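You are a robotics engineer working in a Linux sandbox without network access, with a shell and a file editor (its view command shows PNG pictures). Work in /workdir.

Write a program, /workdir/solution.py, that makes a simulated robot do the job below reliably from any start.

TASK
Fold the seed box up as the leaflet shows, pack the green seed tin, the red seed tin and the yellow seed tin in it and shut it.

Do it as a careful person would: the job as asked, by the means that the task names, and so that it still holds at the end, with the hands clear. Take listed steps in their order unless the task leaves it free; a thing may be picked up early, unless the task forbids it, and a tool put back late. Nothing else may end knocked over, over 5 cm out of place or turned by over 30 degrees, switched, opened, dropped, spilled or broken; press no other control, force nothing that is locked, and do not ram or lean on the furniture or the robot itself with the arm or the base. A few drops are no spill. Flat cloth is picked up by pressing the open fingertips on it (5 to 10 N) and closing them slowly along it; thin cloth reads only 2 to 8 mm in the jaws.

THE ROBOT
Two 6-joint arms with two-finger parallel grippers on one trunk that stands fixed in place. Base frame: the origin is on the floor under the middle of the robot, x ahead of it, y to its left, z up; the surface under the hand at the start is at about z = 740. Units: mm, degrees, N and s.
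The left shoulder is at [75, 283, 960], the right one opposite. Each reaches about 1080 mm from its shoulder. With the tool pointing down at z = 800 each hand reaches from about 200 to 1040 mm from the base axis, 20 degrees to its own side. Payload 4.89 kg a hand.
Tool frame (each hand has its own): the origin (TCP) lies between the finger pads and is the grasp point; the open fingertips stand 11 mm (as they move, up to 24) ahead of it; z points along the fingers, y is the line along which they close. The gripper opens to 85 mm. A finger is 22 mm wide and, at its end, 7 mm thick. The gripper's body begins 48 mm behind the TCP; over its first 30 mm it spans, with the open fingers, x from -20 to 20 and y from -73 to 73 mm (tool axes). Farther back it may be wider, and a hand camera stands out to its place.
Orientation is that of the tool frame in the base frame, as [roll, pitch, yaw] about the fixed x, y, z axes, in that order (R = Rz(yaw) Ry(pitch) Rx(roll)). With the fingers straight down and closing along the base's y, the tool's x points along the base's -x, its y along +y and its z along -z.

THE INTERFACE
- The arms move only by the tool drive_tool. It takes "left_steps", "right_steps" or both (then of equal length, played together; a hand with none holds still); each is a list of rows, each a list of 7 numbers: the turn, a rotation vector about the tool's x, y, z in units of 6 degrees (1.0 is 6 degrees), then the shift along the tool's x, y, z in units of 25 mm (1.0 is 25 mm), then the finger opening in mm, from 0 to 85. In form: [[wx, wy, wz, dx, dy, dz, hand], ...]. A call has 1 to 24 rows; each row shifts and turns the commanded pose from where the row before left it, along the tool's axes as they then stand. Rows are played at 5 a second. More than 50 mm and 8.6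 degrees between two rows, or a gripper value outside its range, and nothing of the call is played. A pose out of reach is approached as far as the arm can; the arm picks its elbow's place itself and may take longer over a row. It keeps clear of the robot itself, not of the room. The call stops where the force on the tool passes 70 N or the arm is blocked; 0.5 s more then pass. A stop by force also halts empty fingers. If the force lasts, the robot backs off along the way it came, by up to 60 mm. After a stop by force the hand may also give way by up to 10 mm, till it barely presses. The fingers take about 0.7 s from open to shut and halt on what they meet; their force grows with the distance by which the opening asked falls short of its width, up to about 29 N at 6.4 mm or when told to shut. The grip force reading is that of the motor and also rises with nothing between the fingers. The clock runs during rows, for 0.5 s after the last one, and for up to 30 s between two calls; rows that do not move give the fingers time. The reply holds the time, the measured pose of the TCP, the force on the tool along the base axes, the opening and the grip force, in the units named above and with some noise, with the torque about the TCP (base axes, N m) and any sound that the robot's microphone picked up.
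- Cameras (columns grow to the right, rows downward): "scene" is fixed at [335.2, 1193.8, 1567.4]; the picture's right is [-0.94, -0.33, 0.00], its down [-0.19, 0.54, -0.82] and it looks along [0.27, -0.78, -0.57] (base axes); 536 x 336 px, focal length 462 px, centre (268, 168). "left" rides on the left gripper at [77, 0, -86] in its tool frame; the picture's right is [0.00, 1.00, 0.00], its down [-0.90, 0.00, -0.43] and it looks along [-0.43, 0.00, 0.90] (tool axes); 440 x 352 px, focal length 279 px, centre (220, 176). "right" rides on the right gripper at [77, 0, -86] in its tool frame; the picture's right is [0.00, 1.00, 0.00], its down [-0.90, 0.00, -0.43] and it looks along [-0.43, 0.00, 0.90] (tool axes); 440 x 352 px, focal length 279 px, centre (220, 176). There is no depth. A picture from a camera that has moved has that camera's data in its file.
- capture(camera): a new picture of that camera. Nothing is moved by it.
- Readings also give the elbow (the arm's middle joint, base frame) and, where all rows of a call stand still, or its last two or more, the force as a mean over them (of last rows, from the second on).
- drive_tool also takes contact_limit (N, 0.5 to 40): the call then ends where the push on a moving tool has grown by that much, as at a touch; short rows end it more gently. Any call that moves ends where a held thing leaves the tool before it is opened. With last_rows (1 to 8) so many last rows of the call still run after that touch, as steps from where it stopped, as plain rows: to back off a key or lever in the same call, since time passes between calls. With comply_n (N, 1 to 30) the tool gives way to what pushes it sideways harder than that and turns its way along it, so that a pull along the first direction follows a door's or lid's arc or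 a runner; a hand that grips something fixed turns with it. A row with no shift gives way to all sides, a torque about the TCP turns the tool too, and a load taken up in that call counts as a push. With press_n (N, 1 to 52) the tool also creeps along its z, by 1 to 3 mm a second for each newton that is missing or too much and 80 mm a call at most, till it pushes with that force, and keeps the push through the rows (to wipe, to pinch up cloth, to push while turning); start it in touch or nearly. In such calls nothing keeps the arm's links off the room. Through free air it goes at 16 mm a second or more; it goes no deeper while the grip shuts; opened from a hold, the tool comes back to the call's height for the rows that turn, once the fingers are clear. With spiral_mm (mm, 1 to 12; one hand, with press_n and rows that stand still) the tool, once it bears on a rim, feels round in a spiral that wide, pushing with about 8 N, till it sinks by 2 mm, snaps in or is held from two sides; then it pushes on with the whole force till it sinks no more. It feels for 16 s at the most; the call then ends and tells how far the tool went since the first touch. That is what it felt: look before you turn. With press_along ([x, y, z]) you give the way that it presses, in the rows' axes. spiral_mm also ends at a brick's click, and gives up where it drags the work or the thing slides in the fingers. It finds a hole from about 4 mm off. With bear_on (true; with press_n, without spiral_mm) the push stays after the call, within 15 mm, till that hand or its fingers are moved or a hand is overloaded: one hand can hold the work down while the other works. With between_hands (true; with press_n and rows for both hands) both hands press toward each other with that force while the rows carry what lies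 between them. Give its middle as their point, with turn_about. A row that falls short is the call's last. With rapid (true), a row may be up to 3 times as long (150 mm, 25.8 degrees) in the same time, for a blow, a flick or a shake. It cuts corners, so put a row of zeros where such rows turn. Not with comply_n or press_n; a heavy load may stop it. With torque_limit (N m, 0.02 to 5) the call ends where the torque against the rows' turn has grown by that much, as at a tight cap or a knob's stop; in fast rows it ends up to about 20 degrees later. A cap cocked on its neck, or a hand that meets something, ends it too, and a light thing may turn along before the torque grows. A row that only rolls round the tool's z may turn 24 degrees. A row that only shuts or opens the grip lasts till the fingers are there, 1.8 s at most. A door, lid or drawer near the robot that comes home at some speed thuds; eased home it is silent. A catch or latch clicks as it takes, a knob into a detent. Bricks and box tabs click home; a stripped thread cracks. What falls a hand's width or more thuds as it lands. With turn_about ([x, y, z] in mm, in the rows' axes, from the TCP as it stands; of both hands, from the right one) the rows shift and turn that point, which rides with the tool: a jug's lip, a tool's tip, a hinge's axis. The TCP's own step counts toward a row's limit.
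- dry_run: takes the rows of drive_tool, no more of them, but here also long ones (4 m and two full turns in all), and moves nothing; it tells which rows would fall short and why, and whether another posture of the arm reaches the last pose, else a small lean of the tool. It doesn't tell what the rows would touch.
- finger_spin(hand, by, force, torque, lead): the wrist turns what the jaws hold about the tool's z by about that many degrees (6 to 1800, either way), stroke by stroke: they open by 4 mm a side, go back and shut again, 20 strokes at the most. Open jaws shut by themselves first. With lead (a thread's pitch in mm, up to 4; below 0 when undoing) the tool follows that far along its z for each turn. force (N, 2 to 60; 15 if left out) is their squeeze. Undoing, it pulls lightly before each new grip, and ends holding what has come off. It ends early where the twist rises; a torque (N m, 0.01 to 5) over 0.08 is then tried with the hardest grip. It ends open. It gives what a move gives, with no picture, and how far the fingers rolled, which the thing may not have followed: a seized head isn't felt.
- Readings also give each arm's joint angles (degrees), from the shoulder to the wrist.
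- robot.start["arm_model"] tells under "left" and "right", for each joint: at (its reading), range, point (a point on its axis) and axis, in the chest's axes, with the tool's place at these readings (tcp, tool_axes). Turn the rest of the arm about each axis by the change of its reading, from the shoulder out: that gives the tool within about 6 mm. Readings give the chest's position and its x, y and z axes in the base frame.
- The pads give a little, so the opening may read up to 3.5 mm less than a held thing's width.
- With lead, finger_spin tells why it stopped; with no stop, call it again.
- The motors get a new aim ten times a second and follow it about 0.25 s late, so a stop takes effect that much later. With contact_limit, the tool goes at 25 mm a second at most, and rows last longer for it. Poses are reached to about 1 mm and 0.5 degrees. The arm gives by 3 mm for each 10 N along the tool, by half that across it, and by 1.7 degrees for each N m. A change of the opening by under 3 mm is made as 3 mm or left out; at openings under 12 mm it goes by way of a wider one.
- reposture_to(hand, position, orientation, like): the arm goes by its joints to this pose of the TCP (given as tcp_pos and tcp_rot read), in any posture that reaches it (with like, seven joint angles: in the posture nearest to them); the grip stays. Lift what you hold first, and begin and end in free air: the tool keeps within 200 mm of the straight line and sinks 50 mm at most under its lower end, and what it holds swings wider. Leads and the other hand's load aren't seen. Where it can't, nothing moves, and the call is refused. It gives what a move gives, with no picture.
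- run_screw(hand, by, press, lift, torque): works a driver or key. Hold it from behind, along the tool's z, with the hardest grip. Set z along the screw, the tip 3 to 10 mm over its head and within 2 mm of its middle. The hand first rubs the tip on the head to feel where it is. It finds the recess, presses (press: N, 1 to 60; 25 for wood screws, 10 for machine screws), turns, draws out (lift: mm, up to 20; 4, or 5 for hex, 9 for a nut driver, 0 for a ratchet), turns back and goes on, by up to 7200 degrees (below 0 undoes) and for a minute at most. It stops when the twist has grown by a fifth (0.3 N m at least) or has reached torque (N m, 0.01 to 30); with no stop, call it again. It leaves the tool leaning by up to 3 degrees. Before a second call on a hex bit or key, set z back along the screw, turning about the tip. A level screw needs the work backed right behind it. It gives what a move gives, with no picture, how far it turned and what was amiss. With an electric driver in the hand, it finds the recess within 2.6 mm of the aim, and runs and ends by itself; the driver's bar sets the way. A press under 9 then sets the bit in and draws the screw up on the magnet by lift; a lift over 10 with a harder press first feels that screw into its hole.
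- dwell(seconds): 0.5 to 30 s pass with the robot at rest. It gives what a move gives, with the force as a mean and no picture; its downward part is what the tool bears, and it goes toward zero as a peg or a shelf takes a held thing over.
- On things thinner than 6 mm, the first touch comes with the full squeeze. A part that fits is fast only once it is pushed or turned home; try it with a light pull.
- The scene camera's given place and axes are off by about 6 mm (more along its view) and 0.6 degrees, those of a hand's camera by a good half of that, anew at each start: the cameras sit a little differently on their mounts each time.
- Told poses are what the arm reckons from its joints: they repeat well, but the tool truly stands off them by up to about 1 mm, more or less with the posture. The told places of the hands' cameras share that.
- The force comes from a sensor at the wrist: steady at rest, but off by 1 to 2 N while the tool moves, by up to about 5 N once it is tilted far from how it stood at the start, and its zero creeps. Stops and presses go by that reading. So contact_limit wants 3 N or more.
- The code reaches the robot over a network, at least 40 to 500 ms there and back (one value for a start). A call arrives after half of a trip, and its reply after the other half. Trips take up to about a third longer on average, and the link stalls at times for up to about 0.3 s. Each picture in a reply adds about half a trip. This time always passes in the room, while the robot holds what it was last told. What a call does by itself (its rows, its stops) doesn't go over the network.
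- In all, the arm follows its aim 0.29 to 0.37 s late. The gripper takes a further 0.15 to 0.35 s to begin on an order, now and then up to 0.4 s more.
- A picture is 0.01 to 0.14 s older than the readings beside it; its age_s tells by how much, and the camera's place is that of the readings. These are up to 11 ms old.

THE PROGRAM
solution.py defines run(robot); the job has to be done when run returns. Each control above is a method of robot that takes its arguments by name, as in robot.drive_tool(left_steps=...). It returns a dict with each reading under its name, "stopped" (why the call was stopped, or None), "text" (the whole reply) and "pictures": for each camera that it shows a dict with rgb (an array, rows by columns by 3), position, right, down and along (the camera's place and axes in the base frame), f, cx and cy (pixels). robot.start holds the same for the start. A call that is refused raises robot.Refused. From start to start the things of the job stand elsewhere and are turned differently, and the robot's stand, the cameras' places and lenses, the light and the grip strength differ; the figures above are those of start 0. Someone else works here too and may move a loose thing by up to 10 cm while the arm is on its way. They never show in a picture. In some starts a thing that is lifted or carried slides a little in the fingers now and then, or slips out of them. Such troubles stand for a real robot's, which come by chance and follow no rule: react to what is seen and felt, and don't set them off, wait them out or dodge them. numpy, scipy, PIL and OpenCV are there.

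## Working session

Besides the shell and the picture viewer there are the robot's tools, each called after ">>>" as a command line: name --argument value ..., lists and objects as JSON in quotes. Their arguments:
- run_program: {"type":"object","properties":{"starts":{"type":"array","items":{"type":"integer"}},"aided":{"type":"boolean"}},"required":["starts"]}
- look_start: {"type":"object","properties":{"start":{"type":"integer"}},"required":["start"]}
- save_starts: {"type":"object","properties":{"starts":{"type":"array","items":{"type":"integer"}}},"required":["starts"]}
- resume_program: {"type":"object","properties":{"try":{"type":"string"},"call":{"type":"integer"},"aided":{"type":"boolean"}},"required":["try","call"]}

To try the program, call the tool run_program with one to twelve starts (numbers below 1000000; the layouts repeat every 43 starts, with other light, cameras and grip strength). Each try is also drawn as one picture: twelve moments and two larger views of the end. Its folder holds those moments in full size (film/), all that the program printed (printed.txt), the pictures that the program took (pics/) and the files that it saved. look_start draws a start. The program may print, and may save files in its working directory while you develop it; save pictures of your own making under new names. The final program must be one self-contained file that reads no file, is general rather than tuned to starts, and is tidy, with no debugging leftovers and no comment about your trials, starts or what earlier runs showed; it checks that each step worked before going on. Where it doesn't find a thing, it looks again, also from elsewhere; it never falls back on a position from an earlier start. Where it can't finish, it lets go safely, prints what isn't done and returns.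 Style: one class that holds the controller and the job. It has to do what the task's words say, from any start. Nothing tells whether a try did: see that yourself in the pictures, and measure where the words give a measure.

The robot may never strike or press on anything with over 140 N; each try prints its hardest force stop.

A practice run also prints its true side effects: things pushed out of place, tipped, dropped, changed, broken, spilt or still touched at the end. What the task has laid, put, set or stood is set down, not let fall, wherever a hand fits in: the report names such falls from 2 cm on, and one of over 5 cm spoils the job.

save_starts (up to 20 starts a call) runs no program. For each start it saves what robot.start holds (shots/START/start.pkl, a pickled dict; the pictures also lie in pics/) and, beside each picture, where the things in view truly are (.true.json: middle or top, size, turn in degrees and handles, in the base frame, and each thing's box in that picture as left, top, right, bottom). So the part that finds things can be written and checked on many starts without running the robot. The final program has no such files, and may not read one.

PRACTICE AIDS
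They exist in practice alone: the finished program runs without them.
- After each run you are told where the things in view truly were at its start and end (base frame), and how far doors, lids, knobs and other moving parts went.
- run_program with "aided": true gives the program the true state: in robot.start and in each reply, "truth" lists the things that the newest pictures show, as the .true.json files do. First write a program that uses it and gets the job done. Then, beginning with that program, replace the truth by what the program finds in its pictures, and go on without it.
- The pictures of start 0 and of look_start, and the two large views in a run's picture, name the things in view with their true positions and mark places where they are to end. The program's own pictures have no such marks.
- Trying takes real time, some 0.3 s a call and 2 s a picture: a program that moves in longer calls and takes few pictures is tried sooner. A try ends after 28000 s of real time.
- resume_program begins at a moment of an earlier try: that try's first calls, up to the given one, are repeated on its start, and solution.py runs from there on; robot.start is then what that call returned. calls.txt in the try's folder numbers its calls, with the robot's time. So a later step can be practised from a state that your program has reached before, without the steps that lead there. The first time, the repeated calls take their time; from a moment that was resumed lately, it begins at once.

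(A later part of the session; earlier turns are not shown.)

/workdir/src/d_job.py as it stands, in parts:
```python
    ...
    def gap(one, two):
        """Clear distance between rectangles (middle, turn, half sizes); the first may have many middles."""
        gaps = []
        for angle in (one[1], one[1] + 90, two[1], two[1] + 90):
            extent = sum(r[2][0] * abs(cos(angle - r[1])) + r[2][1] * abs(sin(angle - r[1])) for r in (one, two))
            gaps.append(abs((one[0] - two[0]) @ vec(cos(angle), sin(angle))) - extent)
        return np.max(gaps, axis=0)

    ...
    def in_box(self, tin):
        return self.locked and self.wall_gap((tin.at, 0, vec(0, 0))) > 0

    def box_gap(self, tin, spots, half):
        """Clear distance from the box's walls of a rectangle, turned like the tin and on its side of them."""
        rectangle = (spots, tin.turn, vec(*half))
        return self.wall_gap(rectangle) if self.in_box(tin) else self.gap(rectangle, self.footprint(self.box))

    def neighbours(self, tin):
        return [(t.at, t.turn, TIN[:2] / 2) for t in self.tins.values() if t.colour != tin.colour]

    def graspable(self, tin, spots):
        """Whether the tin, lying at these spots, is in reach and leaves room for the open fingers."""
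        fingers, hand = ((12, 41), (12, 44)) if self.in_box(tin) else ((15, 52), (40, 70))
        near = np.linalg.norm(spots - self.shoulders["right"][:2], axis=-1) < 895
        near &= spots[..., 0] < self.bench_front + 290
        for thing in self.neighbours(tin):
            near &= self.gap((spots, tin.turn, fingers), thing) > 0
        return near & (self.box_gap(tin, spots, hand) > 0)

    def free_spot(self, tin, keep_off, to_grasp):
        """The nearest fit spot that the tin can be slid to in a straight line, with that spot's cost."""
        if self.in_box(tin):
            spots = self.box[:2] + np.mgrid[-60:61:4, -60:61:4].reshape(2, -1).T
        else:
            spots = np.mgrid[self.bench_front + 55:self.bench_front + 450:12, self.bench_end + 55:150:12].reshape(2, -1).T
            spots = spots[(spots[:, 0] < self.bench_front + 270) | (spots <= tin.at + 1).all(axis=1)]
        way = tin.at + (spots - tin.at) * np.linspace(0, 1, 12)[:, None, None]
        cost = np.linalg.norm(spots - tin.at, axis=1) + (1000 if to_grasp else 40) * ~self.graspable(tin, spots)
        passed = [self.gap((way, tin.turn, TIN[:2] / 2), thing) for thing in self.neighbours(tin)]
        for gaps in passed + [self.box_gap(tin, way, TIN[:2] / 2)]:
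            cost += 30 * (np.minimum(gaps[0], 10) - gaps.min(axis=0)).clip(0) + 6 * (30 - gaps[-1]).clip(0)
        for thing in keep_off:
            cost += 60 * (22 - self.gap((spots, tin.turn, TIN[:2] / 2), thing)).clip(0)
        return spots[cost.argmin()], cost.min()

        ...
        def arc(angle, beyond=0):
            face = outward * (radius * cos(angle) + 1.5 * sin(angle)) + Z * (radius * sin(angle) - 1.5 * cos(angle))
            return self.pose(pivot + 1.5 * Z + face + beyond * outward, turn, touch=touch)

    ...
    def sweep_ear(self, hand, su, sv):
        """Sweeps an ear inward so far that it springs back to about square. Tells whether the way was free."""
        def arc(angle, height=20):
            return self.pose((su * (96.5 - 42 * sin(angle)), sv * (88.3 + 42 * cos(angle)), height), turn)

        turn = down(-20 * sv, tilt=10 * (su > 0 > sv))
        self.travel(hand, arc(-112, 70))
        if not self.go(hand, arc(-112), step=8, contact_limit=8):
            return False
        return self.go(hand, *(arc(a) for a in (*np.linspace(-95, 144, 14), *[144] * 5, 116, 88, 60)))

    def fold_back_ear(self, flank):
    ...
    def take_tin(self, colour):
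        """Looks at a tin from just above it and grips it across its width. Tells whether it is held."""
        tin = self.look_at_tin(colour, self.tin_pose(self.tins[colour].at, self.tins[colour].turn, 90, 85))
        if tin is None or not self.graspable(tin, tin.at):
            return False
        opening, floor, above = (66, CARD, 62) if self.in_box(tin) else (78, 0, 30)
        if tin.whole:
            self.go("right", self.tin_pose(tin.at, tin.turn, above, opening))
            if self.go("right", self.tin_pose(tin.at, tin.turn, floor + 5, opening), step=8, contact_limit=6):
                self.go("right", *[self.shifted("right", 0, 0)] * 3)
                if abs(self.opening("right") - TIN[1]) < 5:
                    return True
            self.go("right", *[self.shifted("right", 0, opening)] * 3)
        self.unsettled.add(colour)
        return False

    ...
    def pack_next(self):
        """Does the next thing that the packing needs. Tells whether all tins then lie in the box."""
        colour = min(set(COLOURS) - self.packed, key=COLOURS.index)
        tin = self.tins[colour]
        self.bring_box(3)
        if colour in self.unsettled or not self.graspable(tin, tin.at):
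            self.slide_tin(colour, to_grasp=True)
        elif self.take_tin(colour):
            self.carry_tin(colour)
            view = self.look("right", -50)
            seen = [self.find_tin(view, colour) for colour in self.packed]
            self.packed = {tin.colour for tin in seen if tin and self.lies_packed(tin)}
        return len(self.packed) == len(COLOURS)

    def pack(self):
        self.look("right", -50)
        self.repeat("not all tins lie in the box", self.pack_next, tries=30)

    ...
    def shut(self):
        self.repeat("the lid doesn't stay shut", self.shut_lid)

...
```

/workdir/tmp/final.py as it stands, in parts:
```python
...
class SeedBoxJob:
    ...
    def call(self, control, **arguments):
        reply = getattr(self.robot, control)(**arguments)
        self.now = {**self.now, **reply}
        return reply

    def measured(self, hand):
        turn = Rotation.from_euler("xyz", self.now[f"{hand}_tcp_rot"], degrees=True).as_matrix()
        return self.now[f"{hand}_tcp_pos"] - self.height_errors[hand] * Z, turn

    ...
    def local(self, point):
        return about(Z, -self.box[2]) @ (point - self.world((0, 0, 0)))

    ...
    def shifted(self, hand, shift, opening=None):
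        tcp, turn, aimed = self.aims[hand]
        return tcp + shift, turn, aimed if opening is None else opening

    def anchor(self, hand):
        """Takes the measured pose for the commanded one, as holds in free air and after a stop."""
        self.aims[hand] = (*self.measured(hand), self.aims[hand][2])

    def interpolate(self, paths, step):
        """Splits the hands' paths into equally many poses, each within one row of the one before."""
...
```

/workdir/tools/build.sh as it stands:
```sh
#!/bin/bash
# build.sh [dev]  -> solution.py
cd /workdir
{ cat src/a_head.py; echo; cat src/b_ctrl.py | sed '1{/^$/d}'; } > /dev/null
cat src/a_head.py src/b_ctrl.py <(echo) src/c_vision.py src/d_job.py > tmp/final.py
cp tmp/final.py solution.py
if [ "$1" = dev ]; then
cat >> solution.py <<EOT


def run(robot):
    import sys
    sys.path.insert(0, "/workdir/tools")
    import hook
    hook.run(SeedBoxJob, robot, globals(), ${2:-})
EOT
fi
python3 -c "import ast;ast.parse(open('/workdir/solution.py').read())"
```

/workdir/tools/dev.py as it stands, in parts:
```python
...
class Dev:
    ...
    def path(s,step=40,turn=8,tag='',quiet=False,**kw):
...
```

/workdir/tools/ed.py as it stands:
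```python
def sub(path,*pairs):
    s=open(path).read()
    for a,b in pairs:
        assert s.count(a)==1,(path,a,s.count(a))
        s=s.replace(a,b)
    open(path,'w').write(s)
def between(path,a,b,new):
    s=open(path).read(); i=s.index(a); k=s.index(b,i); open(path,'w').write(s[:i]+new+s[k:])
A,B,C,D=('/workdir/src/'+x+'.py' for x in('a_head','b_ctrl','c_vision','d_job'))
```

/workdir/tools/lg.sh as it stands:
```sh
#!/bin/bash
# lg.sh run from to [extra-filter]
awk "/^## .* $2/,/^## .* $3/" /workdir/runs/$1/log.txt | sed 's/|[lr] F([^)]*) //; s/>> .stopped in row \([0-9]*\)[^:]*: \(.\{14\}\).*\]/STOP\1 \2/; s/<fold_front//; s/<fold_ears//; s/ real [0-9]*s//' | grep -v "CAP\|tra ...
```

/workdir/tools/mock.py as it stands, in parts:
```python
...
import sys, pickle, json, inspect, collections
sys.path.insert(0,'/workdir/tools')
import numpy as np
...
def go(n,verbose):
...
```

```bash
cd /workdir; awk '$1>=112 && $1<=123' runs/045_start53/log.txt | cut -c1-330; echo; tools/lg.sh 045_start53 raise_back_wall fold_lid_flaps; echo; awk '/^## .* pack real/,/^## .* shut real/' runs/045_start61/log.txt | sed 's/|[lr] F([^)]*) //; s/>> .stopped in row \([0-9]*\)[^:]*: \(.\{14\}\).*\]/STOP\1 \2/' | grep -v "CAP\|travel<\|fit (\|== pack" | cut -c1-150
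```

```text
112 220 look<look_on CAP left 
113 223 travel<sweep_ear |l7 (-135,73.1,70.0) w0.0 |r F(-2.0,0.6,42.2) 
114 226 sweep_ear<fold_back_ear conta=8 |l7 (-135,72.4,20.0) w0.0 |r F(-2.3,0.3,43.0) 
115 228 sweep_ear<fold_back_ear |l22 (-88.9,129,20.5) w0.0 e(-28.2,20.1,0.5) |r F(-2.1,-1.1,7.2) >> 'stopped in row 9 (right hand): the forc ['stopped in row 9 (right hand): the force on the tool passed its limit at 70 N (the readings are from after the'] LBE=23 LS=92 BOX(614.1,232.6,-1.5)
116 230 let_go<fold_ears |l3 (-89.1,129,19.9) w10.0 |r F(-0.4,-1.0,5.2) LBE=26
117 231 let_go<fold_ears |l2 (-88.2,153,85.1) w10.0 LBE=7
118 234 let_go<fold_ears |r3 (1.7,-25.9,4.5) w10.4 F(0.4,0.2,4.1) 
119 235 let_go<fold_ears |r2 (0.9,-61.7,61.5) w10.0 
120 237 travel<pin |l5 (-40.0,110,225) w85.2 
121 238 travel<pin |r4 (0.5,-24.2,57.4) w0.0 e(0.5,1.0,-2.4) 
122 241 land<pin conta=6 |r7 (-0.1,-24.6,8.5) w0.0 
123 243 press<bear_down press=42 |r6 (-0.4,-25.0,2.5) w0.0 e(-0.4,-0.4,-3.9) F(-0.8,5.7,42.8) 

## 188 raise_back_wall
190 428 release<travel |l5 (4.0,38.2,22.4) w0.0 e(1.2,-0.0,3.9) 
192 434 land<drag_box conta=6 |l7 (-0.1,40.0,8.3) w0.0 
193 436 press<bear_down press=12 |l6 (-1.6,39.8,1.6) w0.0 e(-1.3,-0.2,-4.4) F(0.3,-1.5,11.1) 
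      fit (612,232,-1.4) m112 s0.96 err(-2.5,-0.8,0.0) NBE=99 FBE=99
195 438 press<drag_box press=12 |l3 (-11.7,42.9,1.5) w0.0 e(2.0,-0.9,5.6) F(4.4,-3.2,9.4)  BOX(606.6,235.3,-1.6)
      fit (604,234,-1.7) m89 s0.95 err(-2.4,-0.9,-0.0) NBE=99 FBE=99
197 440 release<travel |l3 (-4.5,41.5,17.5) w0.0 
      fit (606,234,-1.7) m167 s0.98 err(-0.6,-1.5,-0.1) NBE=99 FBE=98
202 451 land<pin conta=6 |r7 (30.2,29.4,8.1) w0.0 
203 453 press<bear_down press=30 |r6 (30.1,29.8,2.8) w0.0 e(0.2,-0.4,-3.6) F(0.4,2.6,29.4) 
      fit (606,236,-2.0) m110 s0.96 err(-1.0,-0.0,-0.3) NBE=99 FBE=98
206 460 raise_back_wall<fold_back_wall conta=6 |l7 (-131,215,-26.6) w0.0 e(-2.9,0.7,0.7) STOP7 the force ['st 
207 465 raise_back_wall<fold_back_wall |l18 (-124,87.1,118) w0.0 BW=89 L=8 LLW=3 BOX(606.6,235.2,-2.4)
208 468 raise_back_wall<fold_back_wall |l10 (-162,212,24.1) w0.0 BW=30 LLW=2
      likeliest 1 [30]
      fit (605,233,-2.4) m109 s0.95 err(-1.1,-1.6,-0.2) BW=30 NBE=99 FBE=98
   == raise_back_wall() -> True
## 210 fold_lid_flaps

## 267 pack real 1184s
268 602 release<travel |r5 (30.7,28.9,14.2) w0.0 e(-0.0,-0.3,-3.8) 
      tin green (874,-236) 15 (88.7,60.0) whole err(-1.9,-1.2) 0
## 270 pack_next real 1191s
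      tin green (876,-234) 15 (87.5,56.3) whole err(-0.3,0.7) -0
273 610 take_tin<pack_next |r2 (127,-317,36.6) w78.0 
274 611 take_tin<pack_next conta=6 |r4 (126,-317,11.9) w78.0 
275 614 take_tin<pack_next |r3 (126,-317,1.5) w0.0 
276 616 take_tin<pack_next |r3 (126,-317,12.0) w78.4 
## 276 pack_next real 1205s
      tin green (848,-154) 19 (87.8,56.5) whole err(-0.4,1.9) -0
## 278 pack_next real 1209s
      tin green (848,-156) 19 (87.7,56.3) whole err(-0.1,0.5) 0
282 625 land<slide_tin conta=6 |r7 (94.8,-239,23.7) w0.0 
283 627 press<bear_down press=8 |r6 (94.4,-239,19.1) w0.0 e(-0.7,0.4,-2.9) F(1.3,-0.1,7.1) 
284 629 press<slide_tin press=8 |r3 (94.9,-237,18.9) w0.0 e(0.1,-0.6,3.5) F(-1.2,-1.9,6.9) 
285 630 release<travel |r3 (96.6,-235,32.6) w0.0 
      tin green (848,-153) 19 (87.0,56.4) whole err(-0.5,-0.0) -0
## 287 pack_next real 1230s
      tin green (849,-153) 19 (87.0,56.4) whole err(-0.4,-0.1) 0
290 635 take_tin<pack_next |r2 (95.7,-237,36.4) w78.0 
291 637 take_tin<pack_next conta=6 |r4 (95.6,-237,11.8) w78.0 
292 640 take_tin<pack_next |r3 (95.5,-237,5.3) w54.0 
293 643 carry_tin<pack_next |r10 (0.7,47.3,70.5) w54.0 
294 646 set_down<carry_tin conta=6 |r13 (0.4,47.6,8.3) w54.0 e(0.4,-0.4,2.8) F(-0.6,-0.6,4.0) 
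295 648 carry_tin<pack_next |r3 (0.6,47.5,8.6) w63.6 
296 649 carry_tin<pack_next |r2 (0.8,48.0,84.1) w63.6 
      tin green (763,136) -2 (88.0,57.6) whole err(0.8,1.5) -1
      tin green (763,136) -2 (88.0,57.6) whole err(0.8,1.5) -1
## 298 pack_next real 1263s
      tin red (700,-201) -42 (86.4,56.2) whole err(-1.3,-0.1) -1
301 657 take_tin<pack_next |r2 (-51.1,-289,36.2) w78.4 
302 658 take_tin<pack_next conta=6 |r4 (-51.2,-289,10.8) w78.4 
303 661 take_tin<pack_next |r3 (-51.1,-289,4.4) w54.0 
304 666 carry_tin<pack_next |r22 (37.9,-26.5,69.9) w54.0 
305 670 set_down<carry_tin conta=6 |r13 (37.9,-26.2,8.0) w54.0 e(-0.1,0.8,1.9) 
306 672 carry_tin<pack_next |r3 (38.0,-26.2,8.1) w63.6 
307 673 carry_tin<pack_next |r2 (37.1,-26.3,85.2) w63.6 
      tin green (763,135) -2 (86.9,57.4) whole err(0.8,1.4) -1
      tin red (797,59.3) 88 (88.5,57.0) whole err(0.2,0.3) -1
      tin green (763,135) -2 (86.9,57.4) whole err(0.8,1.4) -1
      tin red (797,59.3) 88 (88.5,57.0) whole err(0.2,0.3) -1
## 309 pack_next real 1302s
      tin yellow (1014,-205) -9 (88.3,55.9) whole err(-3.4,0.5) -0
313 684 land<slide_tin conta=6 |r4 (260,-285,24.4) w0.0 e(-0.2,0.3,1.5) 
314 686 press<bear_down press=8 |r6 (260,-285,24.3) w0.0 e(0.1,0.4,3.4) F(-0.4,-1.9,8.5) 
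315 689 press<slide_tin press=8 |r9 (181,-305,24.3) w0.0 e(1.6,1.1,4.2) F(3.8,-0.4,9.2) 
316 690 release<travel |r3 (182,-305,36.7) w0.0 
      tin yellow (937,-223) -10 (86.7,55.9) whole err(-1.7,0.4) -1
## 318 pack_next real 1328s
      tin yellow (937,-223) -10 (86.9,55.8) whole err(-1.7,0.5) -1
322 698 land<slide_tin conta=6 |r4 (185,-304,24.1) w0.0 
323 700 press<bear_down press=8 |r6 (185,-305,21.7) w0.0 F(1.3,0.0,7.4) 
324 702 press<slide_tin press=8 |r3 (181,-305,21.6) w0.0 e(0.6,0.4,3.8) F(2.7,0.3,7.9) 
325 703 release<travel |r3 (182,-305,34.9) w0.0 
      tin yellow (933,-223) -10 (86.9,56.0) whole err(-2.2,0.6) -1
## 327 pack_next real 1346s
      tin yellow (934,-224) -10 (85.7,55.5) whole err(-1.5,-0.0) -1
## 329 pack_next real 1349s
      tin yellow (933,-223) -10 (87.0,55.8) whole err(-1.8,0.7) -1
333 712 land<slide_tin conta=6 |r4 (181,-305,23.6) w0.0 
334 714 press<bear_down press=8 |r6 (181,-305,21.3) w0.0 F(2.1,0.2,7.7) 
335 716 press<slide_tin press=8 |r3 (181,-305,21.3) w0.0 e(1.1,0.7,4.1) F(1.0,1.9,9.1) 
336 717 release<travel |r3 (182,-305,34.7) w0.0 
      tin yellow (933,-223) -9 (87.1,56.0) whole err(-2.0,0.6) -0
## 338 pack_next real 1367s
      tin yellow (934,-223) -10 (86.0,55.5) whole err(-1.2,0.5) -1
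## 340 pack_next real 1371s
      tin yellow (933,-224) -9 (87.0,56.0) whole err(-1.9,0.3) -0
344 728 land<slide_tin conta=6 |r4 (181,-306,23.9) w0.0 
345 730 press<bear_down press=8 |r6 (181,-306,21.2) w0.0 F(1.6,0.3,7.3) 
346 731 press<slide_tin press=8 |r3 (181,-306,21.2) w0.0 e(0.6,0.2,3.9) F(1.7,0.3,7.3) 
347 732 release<travel |r3 (182,-305,34.2) w0.0 e(-0.1,-0.0,-1.7) 
      tin yellow (933,-223) -9 (86.6,56.0) whole err(-2.2,0.7) -0
## 349 pack_next real 1390s
      tin yellow (934,-224) -10 (85.8,55.5) whole err(-1.2,0.1) -1
## 351 pack_next real 1394s
      tin yellow (933,-223) -10 (86.9,56.0) whole err(-2.2,0.6) -1
355 743 land<slide_tin conta=6 |r4 (181,-304,24.0) w0.0 
356 745 press<bear_down press=8 |r6 (180,-305,21.2) w0.0 F(2.1,0.0,7.4) 
357 747 press<slide_tin press=8 |r3 (180,-305,21.2) w0.0 e(0.2,1.1,4.0) F(1.8,2.1,7.1) 
358 748 release<travel |r3 (182,-305,34.1) w0.0 e(-0.8,0.2,-1.8) 
      tin yellow (933,-224) -9 (86.7,56.0) whole err(-2.2,0.2) -0
## 360 pack_next real 1413s
      tin yellow (934,-224) -10 (85.3,55.7) whole err(-1.4,-0.1) -1
## 362 pack_next real 1416s
      tin yellow (933,-224) -10 (87.1,56.2) whole err(-1.8,0.4) -1
366 758 land<slide_tin conta=6 |r4 (181,-305,23.5) w0.0 
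367 760 press<bear_down press=8 |r6 (181,-305,21.5) w0.0 F(1.3,0.0,7.8) 
368 762 press<slide_tin press=8 |r3 (181,-305,21.5) w0.0 e(0.8,0.9,4.1) F(0.9,1.6,7.6) 
369 763 release<travel |r3 (182,-306,34.0) w0.0 e(-0.4,-0.3,-1.9) 
      tin yellow (933,-224) -10 (87.0,56.1) whole err(-1.8,0.3) -1
## 371 pack_next real 1437s
      tin yellow (933,-224) -10 (87.0,56.0) whole err(-1.8,0.4) -1
374 770 land<slide_tin conta=6 |r4 (181,-305,23.6) w0.0 
375 772 press<bear_down press=8 |r6 (181,-305,21.4) w0.0 F(2.5,0.5,7.6) 
376 773 press<slide_tin press=8 |r3 (181,-305,21.4) w0.0 e(0.9,0.5,4.1) F(2.6,0.4,7.7) 
377 775 release<travel |r3 (182,-305,34.3) w0.0 
      tin yellow (933,-224) -9 (86.9,56.0) whole err(-1.3,0.4) -0
## 379 pack_next real 1454s
      tin yellow (933,-224) -10 (85.3,55.9) whole err(-1.1,-0.4) -1
382 781 take_tin<pack_next |r2 (182,-306,36.5) w78.4 
383 783 take_tin<pack_next conta=6 |r4 (182,-305,11.6) w78.4 
384 785 take_tin<pack_next |r3 (182,-305,5.1) w54.0 
385 790 carry_tin<pack_next |r20 (-36.3,-25.8,70.2) w54.0 e(1.7,1.2,0.2) 
386 793 set_down<carry_tin conta=6 |r13 (-37.2,-26.4,8.2) w54.0 e(0.8,0.7,2.4) 
387 795 carry_tin<pack_next |r3 (-37.2,-26.3,9.3) w63.6 
388 796 carry_tin<pack_next |r2 (-36.8,-26.1,85.2) w63.6 
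      tin green (763,136) -2 (87.8,57.3) whole err(0.6,1.7) -1
      tin red (797,59.5) 88 (88.6,56.7) whole err(0.3,0.5) -1
      tin yellow (720,62.9) 88 (86.3,55.9) whole err(-0.5,0.9) -0
      tin green (763,136) -2 (87.8,57.3) whole err(0.6,1.7) -1
      tin yellow (720,62.9) 88 (86.3,55.9) whole err(-0.5,0.9) -0
      tin red (797,59.5) 88 (88.6,56.7) whole err(0.3,0.5) -1
## 390 shut real 1489s
```

View /workdir/runs/045_start61/film.png

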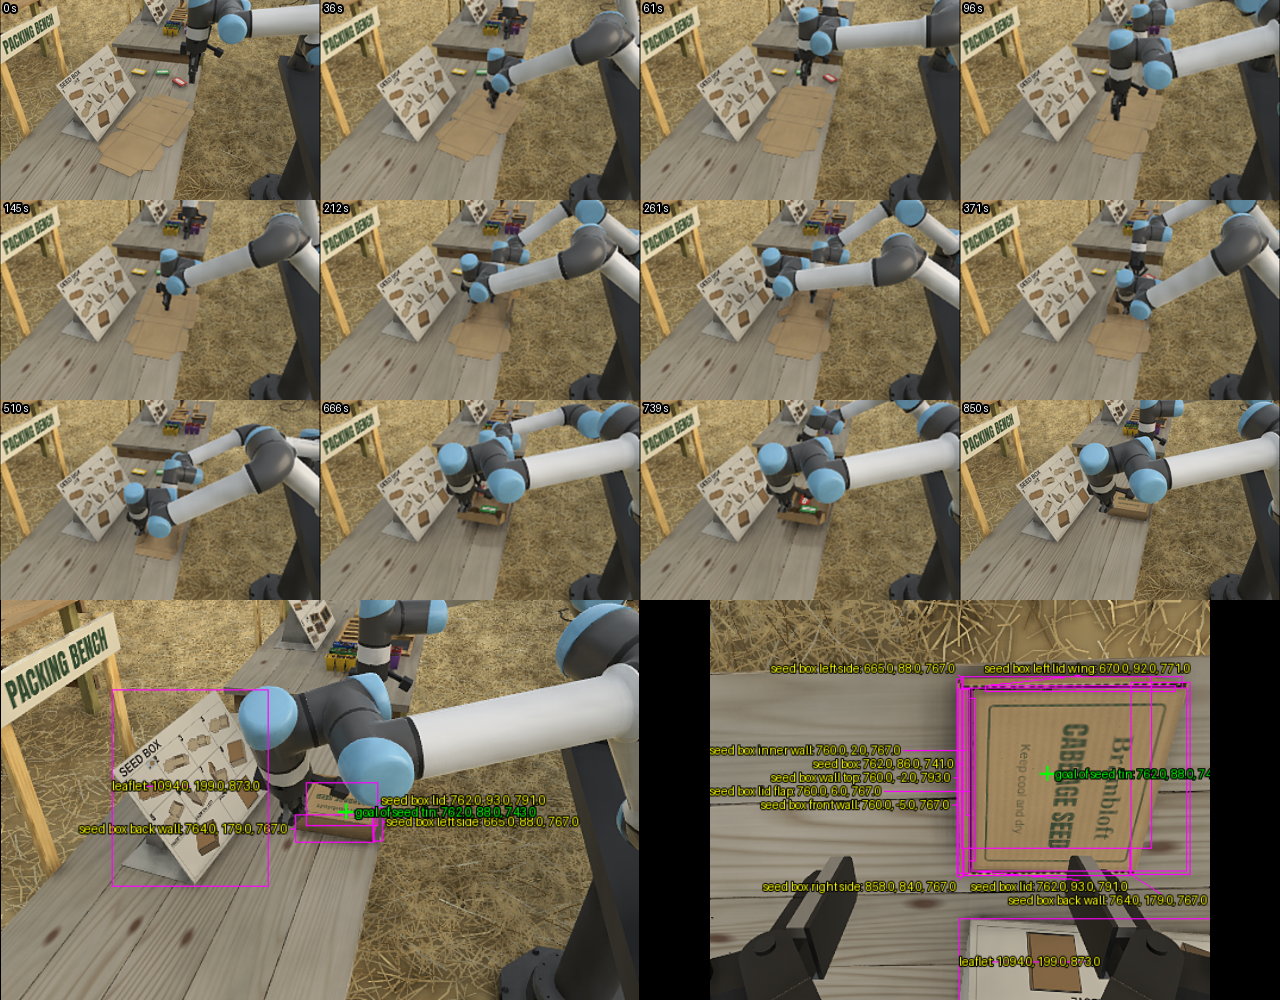

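```bash
cd /workdir; grep -l "carry_tin.*left the tool\|set_down.*left the tool\|carry_tin.*the held\|set_down.*the held" runs/0[34]*/log.txt; for s in 53 58; do awk '/^## .* pack real/,/^## .* shut real/' runs/045_start$s/log.txt | sed 's/|[lr] F([^)]*) //; s/>> .stopped in row \([0-9]*\)[^:]*: \(.\{14\}\).*\]/STOP\1 \2/' | grep -v "CAP\|travel<\|fit (\|== pack\|release\|press<bear\|land<" | cut -c1-130 | uniq; echo; done
```

```text
## 275 pack real 1230s
## 278 pack_next real 1239s
      tin green (604,-266) 29 (85.8,55.8) whole err(0.2,-0.9) 1
281 622 take_tin<pack_next |r2 (20.7,-497,36.1) w78.4 
282 624 take_tin<pack_next conta=6 |r4 (20.3,-497,11.4) w78.4 
283 626 take_tin<pack_next |r3 (20.2,-496,4.9) w54.1 
284 630 carry_tin<pack_next |r16 (-1.2,48.3,71.2) w54.1 
285 634 set_down<carry_tin conta=6 |r14 (-0.3,48.0,7.9) w54.1 e(-0.2,-0.0,3.1) STOP14 the for ['stop 
286 636 carry_tin<pack_next |r3 (-0.3,48.0,10.1) w63.6 
287 637 carry_tin<pack_next |r2 (-0.5,48.2,84.3) w63.6 
      tin green (607,281) -2 (85.9,56.9) whole err(1.7,0.9) 1
## 289 pack_next real 1278s
      tin red (944,-106) -2 (93.3,57.1) part err(-1.6,-0.1) 0
295 654 press<slide_tin press=8 |r16 (189,-335,26.0) w0.0 e(0.7,-0.9,4.8) F(2.0,-1.1,8.4) 
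      tin red (787,-108) -3 (87.9,56.1) whole err(0.0,-0.4) 0
## 298 pack_next real 1311s
      tin red (787,-108) -3 (85.8,56.0) whole err(-0.1,-0.4) 0
301 662 take_tin<pack_next |r2 (198,-332,37.7) w78.4 
302 663 take_tin<pack_next conta=6 |r4 (198,-332,12.0) w78.4 e(1.5,0.2,0.3) 
303 666 take_tin<pack_next |r3 (198,-332,5.2) w54.1 e(1.5,0.2,0.2) 
304 670 carry_tin<pack_next |r19 (38.9,-27.0,70.9) w54.1 
305 674 set_down<carry_tin conta=6 |r13 (39.1,-27.1,8.1) w54.1 e(1.1,-0.1,3.0) STOP13 the for ['stop 
306 676 carry_tin<pack_next |r3 (39.1,-27.0,10.3) w63.6 
307 677 carry_tin<pack_next |r2 (38.8,-26.9,84.8) w63.6 
      tin green (607,281) -2 (86.2,57.1) whole err(1.7,1.3) 1
      tin red (645,202) 88 (89.2,57.9) whole err(2.8,0.3) 1
      tin green (607,281) -2 (86.2,57.1) whole err(1.7,1.3) 1
      tin red (645,202) 88 (89.2,57.9) whole err(2.8,0.3) 1
## 309 pack_next real 1348s
      tin yellow (934,-253) -54 (87.5,60.7) whole err(-2.3,-1.8) 2
315 695 press<slide_tin press=8 |r15 (199,-477,26.0) w0.0 e(1.9,-0.6,4.8) F(0.3,1.0,9.1) 
      tin yellow (790,-251) -55 (85.3,57.5) whole err(-0.3,0.2) 1
## 318 pack_next real 1378s
      tin yellow (791,-251) -55 (83.9,55.4) whole err(1.0,-0.2) 1
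## 320 pack_next real 1384s
      tin yellow (790,-251) -56 (85.4,57.2) whole err(0.1,-0.3) 0
326 715 press<slide_tin press=8 |r3 (199,-476,21.1) w0.0 e(1.5,0.1,3.5) F(3.1,0.1,7.9) 
      tin yellow (784,-252) -56 (85.6,57.1) whole err(-0.5,0.1) 0
## 329 pack_next real 1407s
      tin yellow (785,-252) -56 (84.1,55.4) whole err(0.6,-0.2) 0
332 725 take_tin<pack_next |r2 (202,-476,36.2) w78.0 
333 727 take_tin<pack_next conta=6 |r4 (201,-476,11.2) w78.0 
334 729 take_tin<pack_next |r3 (201,-476,4.9) w54.1 
335 733 carry_tin<pack_next |r16 (-37.9,-26.4,70.7) w54.1 
336 737 set_down<carry_tin conta=6 |r13 (-37.8,-26.7,8.0) w54.1 e(0.3,0.3,2.7) STOP13 the for ['stop 
337 739 carry_tin<pack_next |r3 (-37.8,-26.7,10.2) w63.6 
338 740 carry_tin<pack_next |r2 (-38.1,-27.0,84.5) w63.6 
      tin green (607,281) -3 (86.0,57.0) whole err(1.8,1.4) 0
      tin red (644,202) 87 (88.6,56.4) whole err(2.4,0.2) 0
      tin yellow (567,208) 88 (86.1,56.2) whole err(1.5,-0.3) -0
      tin green (607,281) -3 (86.0,57.0) whole err(1.8,1.4) 0
      tin red (644,202) 87 (88.6,56.4) whole err(2.4,0.2) 0
      tin yellow (567,208) 88 (86.1,56.2) whole err(1.5,-0.3) -0
## 340 shut real 1447s

## 214 pack real 991s
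## 217 pack_next real 1001s
      tin green (909,-41.4) -88 (86.1,63.6) part err(-2.1,0.6) 0
223 504 press<slide_tin press=8 |r13 (179,-281,25.4) w0.0 e(1.5,0.3,3.9) F(2.3,-1.5,7.3) 
      tin green (786,-40.5) -88 (86.0,57.7) whole err(-0.7,0.5) 0
## 226 pack_next real 1030s
      tin green (787,-40.6) -88 (86.5,55.7) whole err(0.4,0.4) -0
229 513 take_tin<pack_next |r2 (187,-279,36.1) w78.5 
230 515 take_tin<pack_next conta=6 |r4 (187,-279,11.7) w78.5 
231 517 take_tin<pack_next |r3 (186,-279,5.2) w54.0 
232 521 carry_tin<pack_next |r18 (0.3,48.1,70.3) w54.0 
233 524 set_down<carry_tin conta=6 |r13 (0.7,47.8,8.0) w54.0 e(0.6,-0.3,2.3) 
234 526 carry_tin<pack_next |r3 (0.7,48.0,9.2) w63.6 
235 528 carry_tin<pack_next |r2 (0.7,48.1,84.9) w63.6 
      tin green (609,291) -1 (86.9,56.7) whole err(1.2,1.3) 0
## 237 pack_next real 1072s
      tin red (688,-143) 66 (86.0,55.3) whole err(0.0,0.6) -0
240 535 take_tin<pack_next |r2 (89.9,-383,36.9) w78.5 
241 537 take_tin<pack_next conta=6 |r4 (89.9,-383,12.4) w78.5 
242 539 take_tin<pack_next |r3 (89.9,-383,5.8) w54.0 
243 542 carry_tin<pack_next |r12 (36.9,-26.8,71.4) w54.0 
244 546 set_down<carry_tin conta=6 |r14 (37.4,-26.7,9.1) w54.0 e(-0.6,0.2,4.5) STOP14 the for ['stop 
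245 548 carry_tin<pack_next |r3 (37.4,-26.8,11.4) w63.6 
246 549 carry_tin<pack_next |r2 (37.2,-26.4,84.4) w63.6 
      tin green (610,292) -1 (86.7,56.7) whole err(1.6,1.7) 0
      tin red (645,214) 89 (87.2,56.1) whole err(2.1,0.9) -0
      tin green (610,292) -1 (86.7,56.7) whole err(1.6,1.7) 0
      tin red (645,214) 89 (87.2,56.1) whole err(2.1,0.9) -0
## 248 pack_next real 1109s
      tin yellow (802,-159) 67 (85.6,56.1) whole err(-0.8,0.2) 0
254 564 press<slide_tin press=8 |r4 (181,-401,21.7) w0.0 e(0.8,0.5,4.4) F(2.4,0.1,6.6) 
      tin yellow (782,-162) 67 (85.4,55.8) whole err(-0.4,0.3) -0
## 257 pack_next real 1132s
      tin yellow (782,-162) 67 (84.7,54.6) whole err(0.0,0.3) 0
260 572 take_tin<pack_next |r2 (183,-400,37.2) w78.5 
261 574 take_tin<pack_next conta=6 |r4 (183,-400,12.3) w78.5 
262 576 take_tin<pack_next |r3 (183,-400,5.8) w54.0 
263 579 carry_tin<pack_next |r14 (-39.0,-27.3,70.4) w54.0 
264 583 set_down<carry_tin conta=6 |r13 (-38.2,-26.8,9.1) w54.0 e(-0.1,0.1,3.5) STOP13 the for ['stop 
265 585 carry_tin<pack_next |r3 (-38.2,-26.9,11.4) w63.6 
266 586 carry_tin<pack_next |r2 (-38.2,-27.2,84.9) w63.6 
      tin green (610,292) -1 (85.9,56.8) whole err(1.6,1.9) 0
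      tin red (645,214) 89 (88.4,56.3) whole err(1.8,0.9) 0
      tin yellow (568,217) 89 (84.7,54.5) whole err(1.3,1.9) 0
      tin green (610,292) -1 (85.9,56.8) whole err(1.6,1.9) 0
      tin yellow (568,217) 89 (84.7,54.5) whole err(1.3,1.9) 0
      tin red (645,214) 89 (88.4,56.3) whole err(1.8,0.9) 0
## 268 shut real 1170s
```

```bash
cd /workdir; cat > tmp/p8.py <<'E'
import sys; sys.path.insert(0,'/workdir/tools')
from ed import *
between(D,'    def graspable(self, tin, spots):','    def free_spot(','''    def grasp_room(self, tin, spots):
        """By how much the tin, lying at these spots, is within reach and leaves room for the open fingers."""
        fingers, hand = ((12, 41), (12, 44)) if self.in_box(tin) else ((15, 52), (40, 70))
        rooms = [895 - np.linalg.norm(spots - self.shoulders["right"][:2], axis=-1),
                 self.bench_front + 290 - spots[..., 0], self.box_gap(tin, spots, hand)]
        return np.min(rooms + [self.gap((spots, tin.turn, fingers), thing) for thing in self.neighbours(tin)], axis=0)

''')
sub(D,('''        cost = np.linalg.norm(spots - tin.at, axis=1) + (1000 if to_grasp else 40) * ~self.graspable(tin, spots)
''','''        room = self.grasp_room(tin, spots)
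        cost = np.linalg.norm(spots - tin.at, axis=1) + 3 * (18 - room).clip(0, 18) + 1000 * to_grasp * (room < 0)
'''),
('if tin is None or not self.graspable(tin, tin.at):','if tin is None or self.grasp_room(tin, tin.at) < -4:'),
('if colour in self.unsettled or not self.graspable(tin, tin.at):','if colour in self.unsettled or self.grasp_room(tin, tin.at) < 0:'),
('''        return self.go(hand, *(arc(a) for a in (*np.linspace(-95, 144, 14), *[144] * 5, 116, 88, 60)))
''','''        angles = (*range(-95, -10, 20), *range(-10, 50, 5), *np.linspace(54, 144, 6), *[144] * 3, 116, 88, 60)
        return self.go(hand, *(arc(a) for a in angles))
'''),
('"""Sweeps an ear inward so far that it springs back to about square. Tells whether the way was free."""',
 '''"""Sweeps an ear inward, slowly where it scrapes on the card, so far that it springs back to about square.

        Tells whether the way was free."""'''))
E
python3 tmp/p8.py; grep -n graspable src/*.py tools/mock.py; python3 - <<'E'
import re,glob,numpy as np
for p in sorted(glob.glob('/workdir/runs/0[34]*/log.txt')):
    last=None
    for l in open(p):
        m=re.search(r'BOX\(([-\d.]+),([-\d.]+),([-\d.]+)\)',l)
        if m:
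            b=np.array(m.groups(),float)
            if last is not None and np.linalg.norm(b[:2]-last[:2])>12 and 'drag_box' not in l and 'turn_box' not in l:
                print(p.split('/')[-2],l[:60],last,b)
            last=b
E
ls runs | grep ^019; tools/build.sh dev; python3 tools/mock.py 1 0 3 5 10 15 17 18 2>&1 | grep -v "gap" | cut -c1-150
```

```text
019_start10
   slide yellow [ 955. -119.] -> [ 821 -127]
The box is folded, packed and shut.
0 front 550 station [660. 195.   0.] calls 253 pics 48 t 653 
   slide green [639. -25.] -> [585 -81]
   slide yellow [ 859. -180.] -> [ 777 -189]
The box is folded, packed and shut.
3 front 506 station [616. 230.   0.] calls 265 pics 53 t 671 
   slide red [ 715. -110.] -> [ 859 -189]
   slide yellow [ 956. -222.] -> [ 919 -237]
The box is folded, packed and shut.
5 front 648 station [758.  90.   0.] calls 262 pics 51 t 667 
   slide red [ 945. -106.] -> [ 771 -105]
   slide yellow [ 936. -251.] -> [ 771 -261]
The box is folded, packed and shut.
10 front 500 station [610. 235.   0.] calls 256 pics 50 t 664 
   slide green [911. -42.] -> [755 -29]
   slide yellow [ 803. -159.] -> [ 767 -161]
The box is folded, packed and shut.
15 front 496 station [606. 240.   0.] calls 247 pics 45 t 636 
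   slide yellow [ 789. -189.] -> [ 727 -191]
The box is folded, packed and shut.
17 front 456 station [566. 260.   0.] calls 255 pics 49 t 658 
   slide red [ 754. -146.] -> [ 703 -199]
   slide yellow [1017. -206.] -> [ 919 -247]
The box is folded, packed and shut.
18 front 648 station [758.  90.   0.] calls 262 pics 51 t 671 
```

```bash
cd /workdir; ls runs/019_start10 | head -20; grep -rn -i "left the tool" runs/019_start10/*.txt | cut -c1-400 | head; grep -B6 -A6 -i "left the tool" runs/019_start10/printed.txt | cut -c1-220 | head -40; ls runs/045_start62/s2*.pkl
```

```text
calls.txt
film
film.png
pics
printed.txt
solution.py
runs/019_start10/printed.txt:37:   >> ['stopped in row 10 (right hand): the held thing left the tool; the commanded pose is now th']
   >> ['stopped in row 3 (right hand): the force on the tool changed by as much as was asked; the ']
 300.1 off |l F[1.7 0.2 0.8] |r tip[ -0.1  49.7 104.1] err[-1.  -0.3  0.4] F[-1.3 -0.1  0. ] w62.7 [715.0, 15.0, 741.0] 1.0 t0 BW=9.6 LLW=92.0 L=46.0 LF=93.0
58.68005409696946
 306.9 at |l F[0.9 0.8 0. ] |r tip[ 149.8 -153.8   12.6] err[-0.4 -0.9  1.3] F[-0.7  0.8  0.1] w80.0 [715.0, 15.0, 741.0] 1.0 t0 BW=9.6 LLW=92.0 L=46.0 LF=93.0
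 309.1 grip |l F[1.  0.9 0.2] |r tip[ 150.  -153.8    5.4] err[-0.3 -0.9  1.4] F[-0.5  0.6  0.5] w54.1 [715.0, 15.0, 741.0] 1.0 t0 BW=9.6 LLW=92.0 L=46.0 LF=93.0
 311.8 over |l F[1.6 0.5 1.1] |r tip[ 82.6 -75.6  87.3] err[0. 0. 0.] F[-0.2 -0.5  0.7] w0.0 [715.0, 15.0, 741.0] 1.0 t0 BW=9.6 LLW=92.0 L=45.9 LF=93.0
   >> ['stopped in row 10 (right hand): the held thing left the tool; the commanded pose is now th']
 319.0 down |l F[1.7 0.5 1.1] |r tip[ 37.8 -24.2   1.9] err[-0.2 -0.1  0.7] F[ 1.1 -1.7  2.8] w0.0 [715.0, 15.0, 741.0] 1.0 t0 BW=9.6 LLW=92.0 L=45.9 LF=93.0
 322.1 off |l F[1.6 0.1 0.5] |r tip[ 37.6 -24.   96.7] err[-0.4  0.1 -0.4] F[-0.3 -0.2 -0.8] w63.4 [717.0, 15.0, 741.0] 1.0 t0 BW=9.3 LLW=92.0 L=44.8 LF=93.0
22.23518848700178
 325.1 at |l F[1.7 0.8 0. ] |r tip[ 217.3 -268.9   10.3] err[-0.6 -0.3 -1. ] F[ 0.2  0.4 -0.2] w80.0 [717.0, 15.0, 741.0] 1.0 t0 BW=9.3 LLW=92.0 L=44.8 LF=93.0
 327.3 grip |l F[1.6 0.9 0.2] |r tip[ 216.9 -268.8    3.4] err[-1.  -0.2 -0.6] F[-0.4  0.2  1. ] w54.1 [717.0, 15.0, 741.0] 1.0 t0 BW=9.3 LLW=92.0 L=44.8 LF=93.0
 330.9 over |l F[1.6 0.7 0. ] |r tip[-38.5 -23.3  13.7] err[-0.4  0.8 -0.3] F[-1.4 -0.5 -0.4] w54.1 [717.0, 15.0, 741.0] 1.0 t0 BW=9.3 LLW=92.0 L=44.8 LF=93.0
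runs/045_start62/s205_fold_flap.pkl
runs/045_start62/s216_lift_lid.pkl
runs/045_start62/s232_pack.pkl
runs/045_start62/s235_pack_next.pkl
runs/045_start62/s246_pack_next.pkl
runs/045_start62/s257_pack_next.pkl
runs/045_start62/s268_shut.pkl
runs/045_start62/s268_shut_lid.pkl
```

```bash
cd /workdir; cat > exp/d3.py <<'E'
s=job
import os
plan=eval(open('/workdir/exp/plan.txt').read())
real_go=s.go
real_carry=s.carry_tin
cur={}
def carry(colour):
    cur['c']=colour; real_carry(colour); cur.clear()
def go(hand,*path,**o):
    c=cur.get('c')
    if o.get('carrying') and len(path)>2 and plan.get(c):
        test=plan[c].pop(0)
        poses=s.interpolate({hand:path},6)[hand]
        k=next((i for i,p in enumerate(poses) if eval(test,dict(zip('uvz',s.local(p[0]))))),len(poses)-1)
        real_go(hand,*poses[:k+1:4],poses[k],**o)
        real_go(hand,*[s.shifted(hand,0,80)]*4)
        real_go(hand,*[s.shifted(hand,0,0)]*3)
        r=s.call('capture',camera='scene')
        log('#### DROPPED',c,f(s.local(s.measured(hand)[0])),[(f(s.local(np.array(t['centre']))),t.get('tilt'),t['yaw']) for t in s.ttins])
        s.anchor(hand)
        return False
    return real_go(hand,*path,**o)
s.go=go; s.carry_tin=carry
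try:
    s.pack()
    log('#### END',[(f(s.local(np.array(t['centre']))),t.get('tilt'),t['yaw']) for t in s.ttins])
    s.shut()
    print('done')
except s.Failed as e: print('failed',e)
E
echo '{"green":["v>-80"],"red":["v>-105"],"yellow":["v>-70"]}' > exp/plan.txt; tools/build.sh dev 'script="/workdir/exp/d3.py"'
```

```text
(no output)
```

>>> resume_program --try "045_start62" --call 232 --aided true

```text
start 62: the program ran to its end; ended at 879 s after 257 calls; force stops 0; side effects: none; picture: runs/046_start62/film.png
truly, at the start (base frame, mm): seed box middle [713.0, 176.0, 741.0], turned -4.0 degrees; seed tin middle [684.0, -119.0, 749.0], turned 108.0 degrees; seed box inside top [713.0, 177.0, 743.0], turned -4.0 degrees; seed tin middle [836.0, -110.0, 749.0], turned -120.0 degrees; seed tin middle [789.0, -223.0, 749.0], turned 34.0 degrees; seed box left back ear middle [599.0, 300.0, 741.0], turned to 0.0 degrees (shut 90.0, open 0.0); seed box left side middle [591.0, 183.0, 741.0], turned to 0.0 degrees (shut 90.0, open 0.0); seed box back wall middle [721.0, 293.0, 741.0], turned to -0.0 degrees (shut 90.0, open 0.0); seed box left lid wing middle [616.0, 415.0, 741.0], turned to 0.0 degrees (shut 90.0, open 0.0); seed box lid middle [728.0, 404.0, 741.0], turned to 0.0 degrees (shut 90.0, open 0.0); seed box left front ear middle [584.0, 66.0, 741.0], turned to -0.0 degrees (shut 90.0, open 0.0); seed box right back ear middle [842.0, 284.0, 741.0], turned to 0.0 degrees (shut 90.0, open 0.0); seed box front wall middle [706.0, 59.0, 741.0], turned to -0.0 degrees (shut 90.0, open 0.0); seed box inner wall middle [702.0, 1.0, 741.0], turned to -0.0 degrees (shut 90.0, open 0.0); seed box right side middle [835.0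, 168.0, 741.0], turned to 0.0 degrees (shut 90.0, open 0.0); seed box wall top middle [704.0, 30.0, 741.0], turned to -0.0 degrees (shut 90.0, open 0.0)
truly, at the end (base frame, mm): seed box middle [653.0, 171.0, 741.0], turned -1.0 degrees; seed box inside top [653.0, 172.0, 743.0], turned -1.0 degrees; seed tin middle [690.0, 141.0, 752.0], turned -92.0 degrees; seed box wall top middle [651.0, 82.0, 793.0], turned to 87.9 degrees (shut 90.0, open 0.0); seed box lid flap middle [652.0, 90.0, 771.0], turned to 87.0 degrees (shut 90.0, open 0.0); seed box left front ear middle [584.0, 84.0, 767.0], turned to 89.6 degrees (shut 90.0, open 0.0); seed box lid middle [654.0, 178.0, 792.0], turned to 92.7 degrees (shut 90.0, open 0.0); seed box inner wall middle [652.0, 86.0, 768.0], turned to 91.3 degrees (shut 90.0, open 0.0); seed box front wall middle [651.0, 79.0, 767.0], turned to 89.4 degrees (shut 90.0, open 0.0); seed box left lid wing middle [562.0, 176.0, 772.0], turned to 89.8 degrees (shut 90.0, open 0.0); seed box left side middle [557.0, 173.0, 767.0], turned to 90.1 degrees (shut 90.0, open 0.0); seed box right front ear middle [719.0, 81.0, 767.0], turned to 89.6 degrees (shut 90.0, open 0.0); seed box right lid wing middle [745.0, 172.0, 772.0], turned to 91.7 degrees (shut 90.0, open 0.0); seed box right side middle [750.0, 168.0, 767.0], turned to 90.3 degrees (shut 90.0, open 0.0); seed box left back ear middle [588.0, 260.0, 767.0], turned to 89.5 degrees (shut 90.0, open 0.0); seed box back wall middle [656.0, 263.0, 767.0], turned to 87.5 degrees (shut 90.0, open 0.0)
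truly, parts that move: seed box left back ear turns from 90 (shut) to 0 (open) degrees: 0 at the start, -75.2 to 172 on the way, 89.5 at the end; seed box left side turns from 90 (shut) to 0 (open) degrees: 0 at the start, -0.3 to 159.9 on the way, 90.1 at the end; seed box back wall turns from 90 (shut) to 0 (open) degrees: -0 at the start, -0 to 90.7 on the way, 87.5 at the end; seed box left lid wing turns from 90 (shut) to 0 (open) degrees: 0 at the start, -0.1 to 163.8 on the way, 89.8 at the end; seed box lid turns from 90 (shut) to 0 (open) degrees: 0 at the start, -2.2 to 92.7 on the way, 92.7 at the end; seed box left front ear turns from 90 (shut) to 0 (open) degrees: -0 at the start, -75.2 to 90.3 on the way, 89.6 at the end; seed box right back ear turns from 90 (shut) to 0 (open) degrees: 0 at the start, -76.6 to 172 on the way, 89.5 at the end; seed box front wall turns from 90 (shut) to 0 (open) degrees: -0 at the start, -0 to 90.6 on the way, 89.4 at the end
resumed /workdir/runs/045_start62/s232_pack.pkl
done
```

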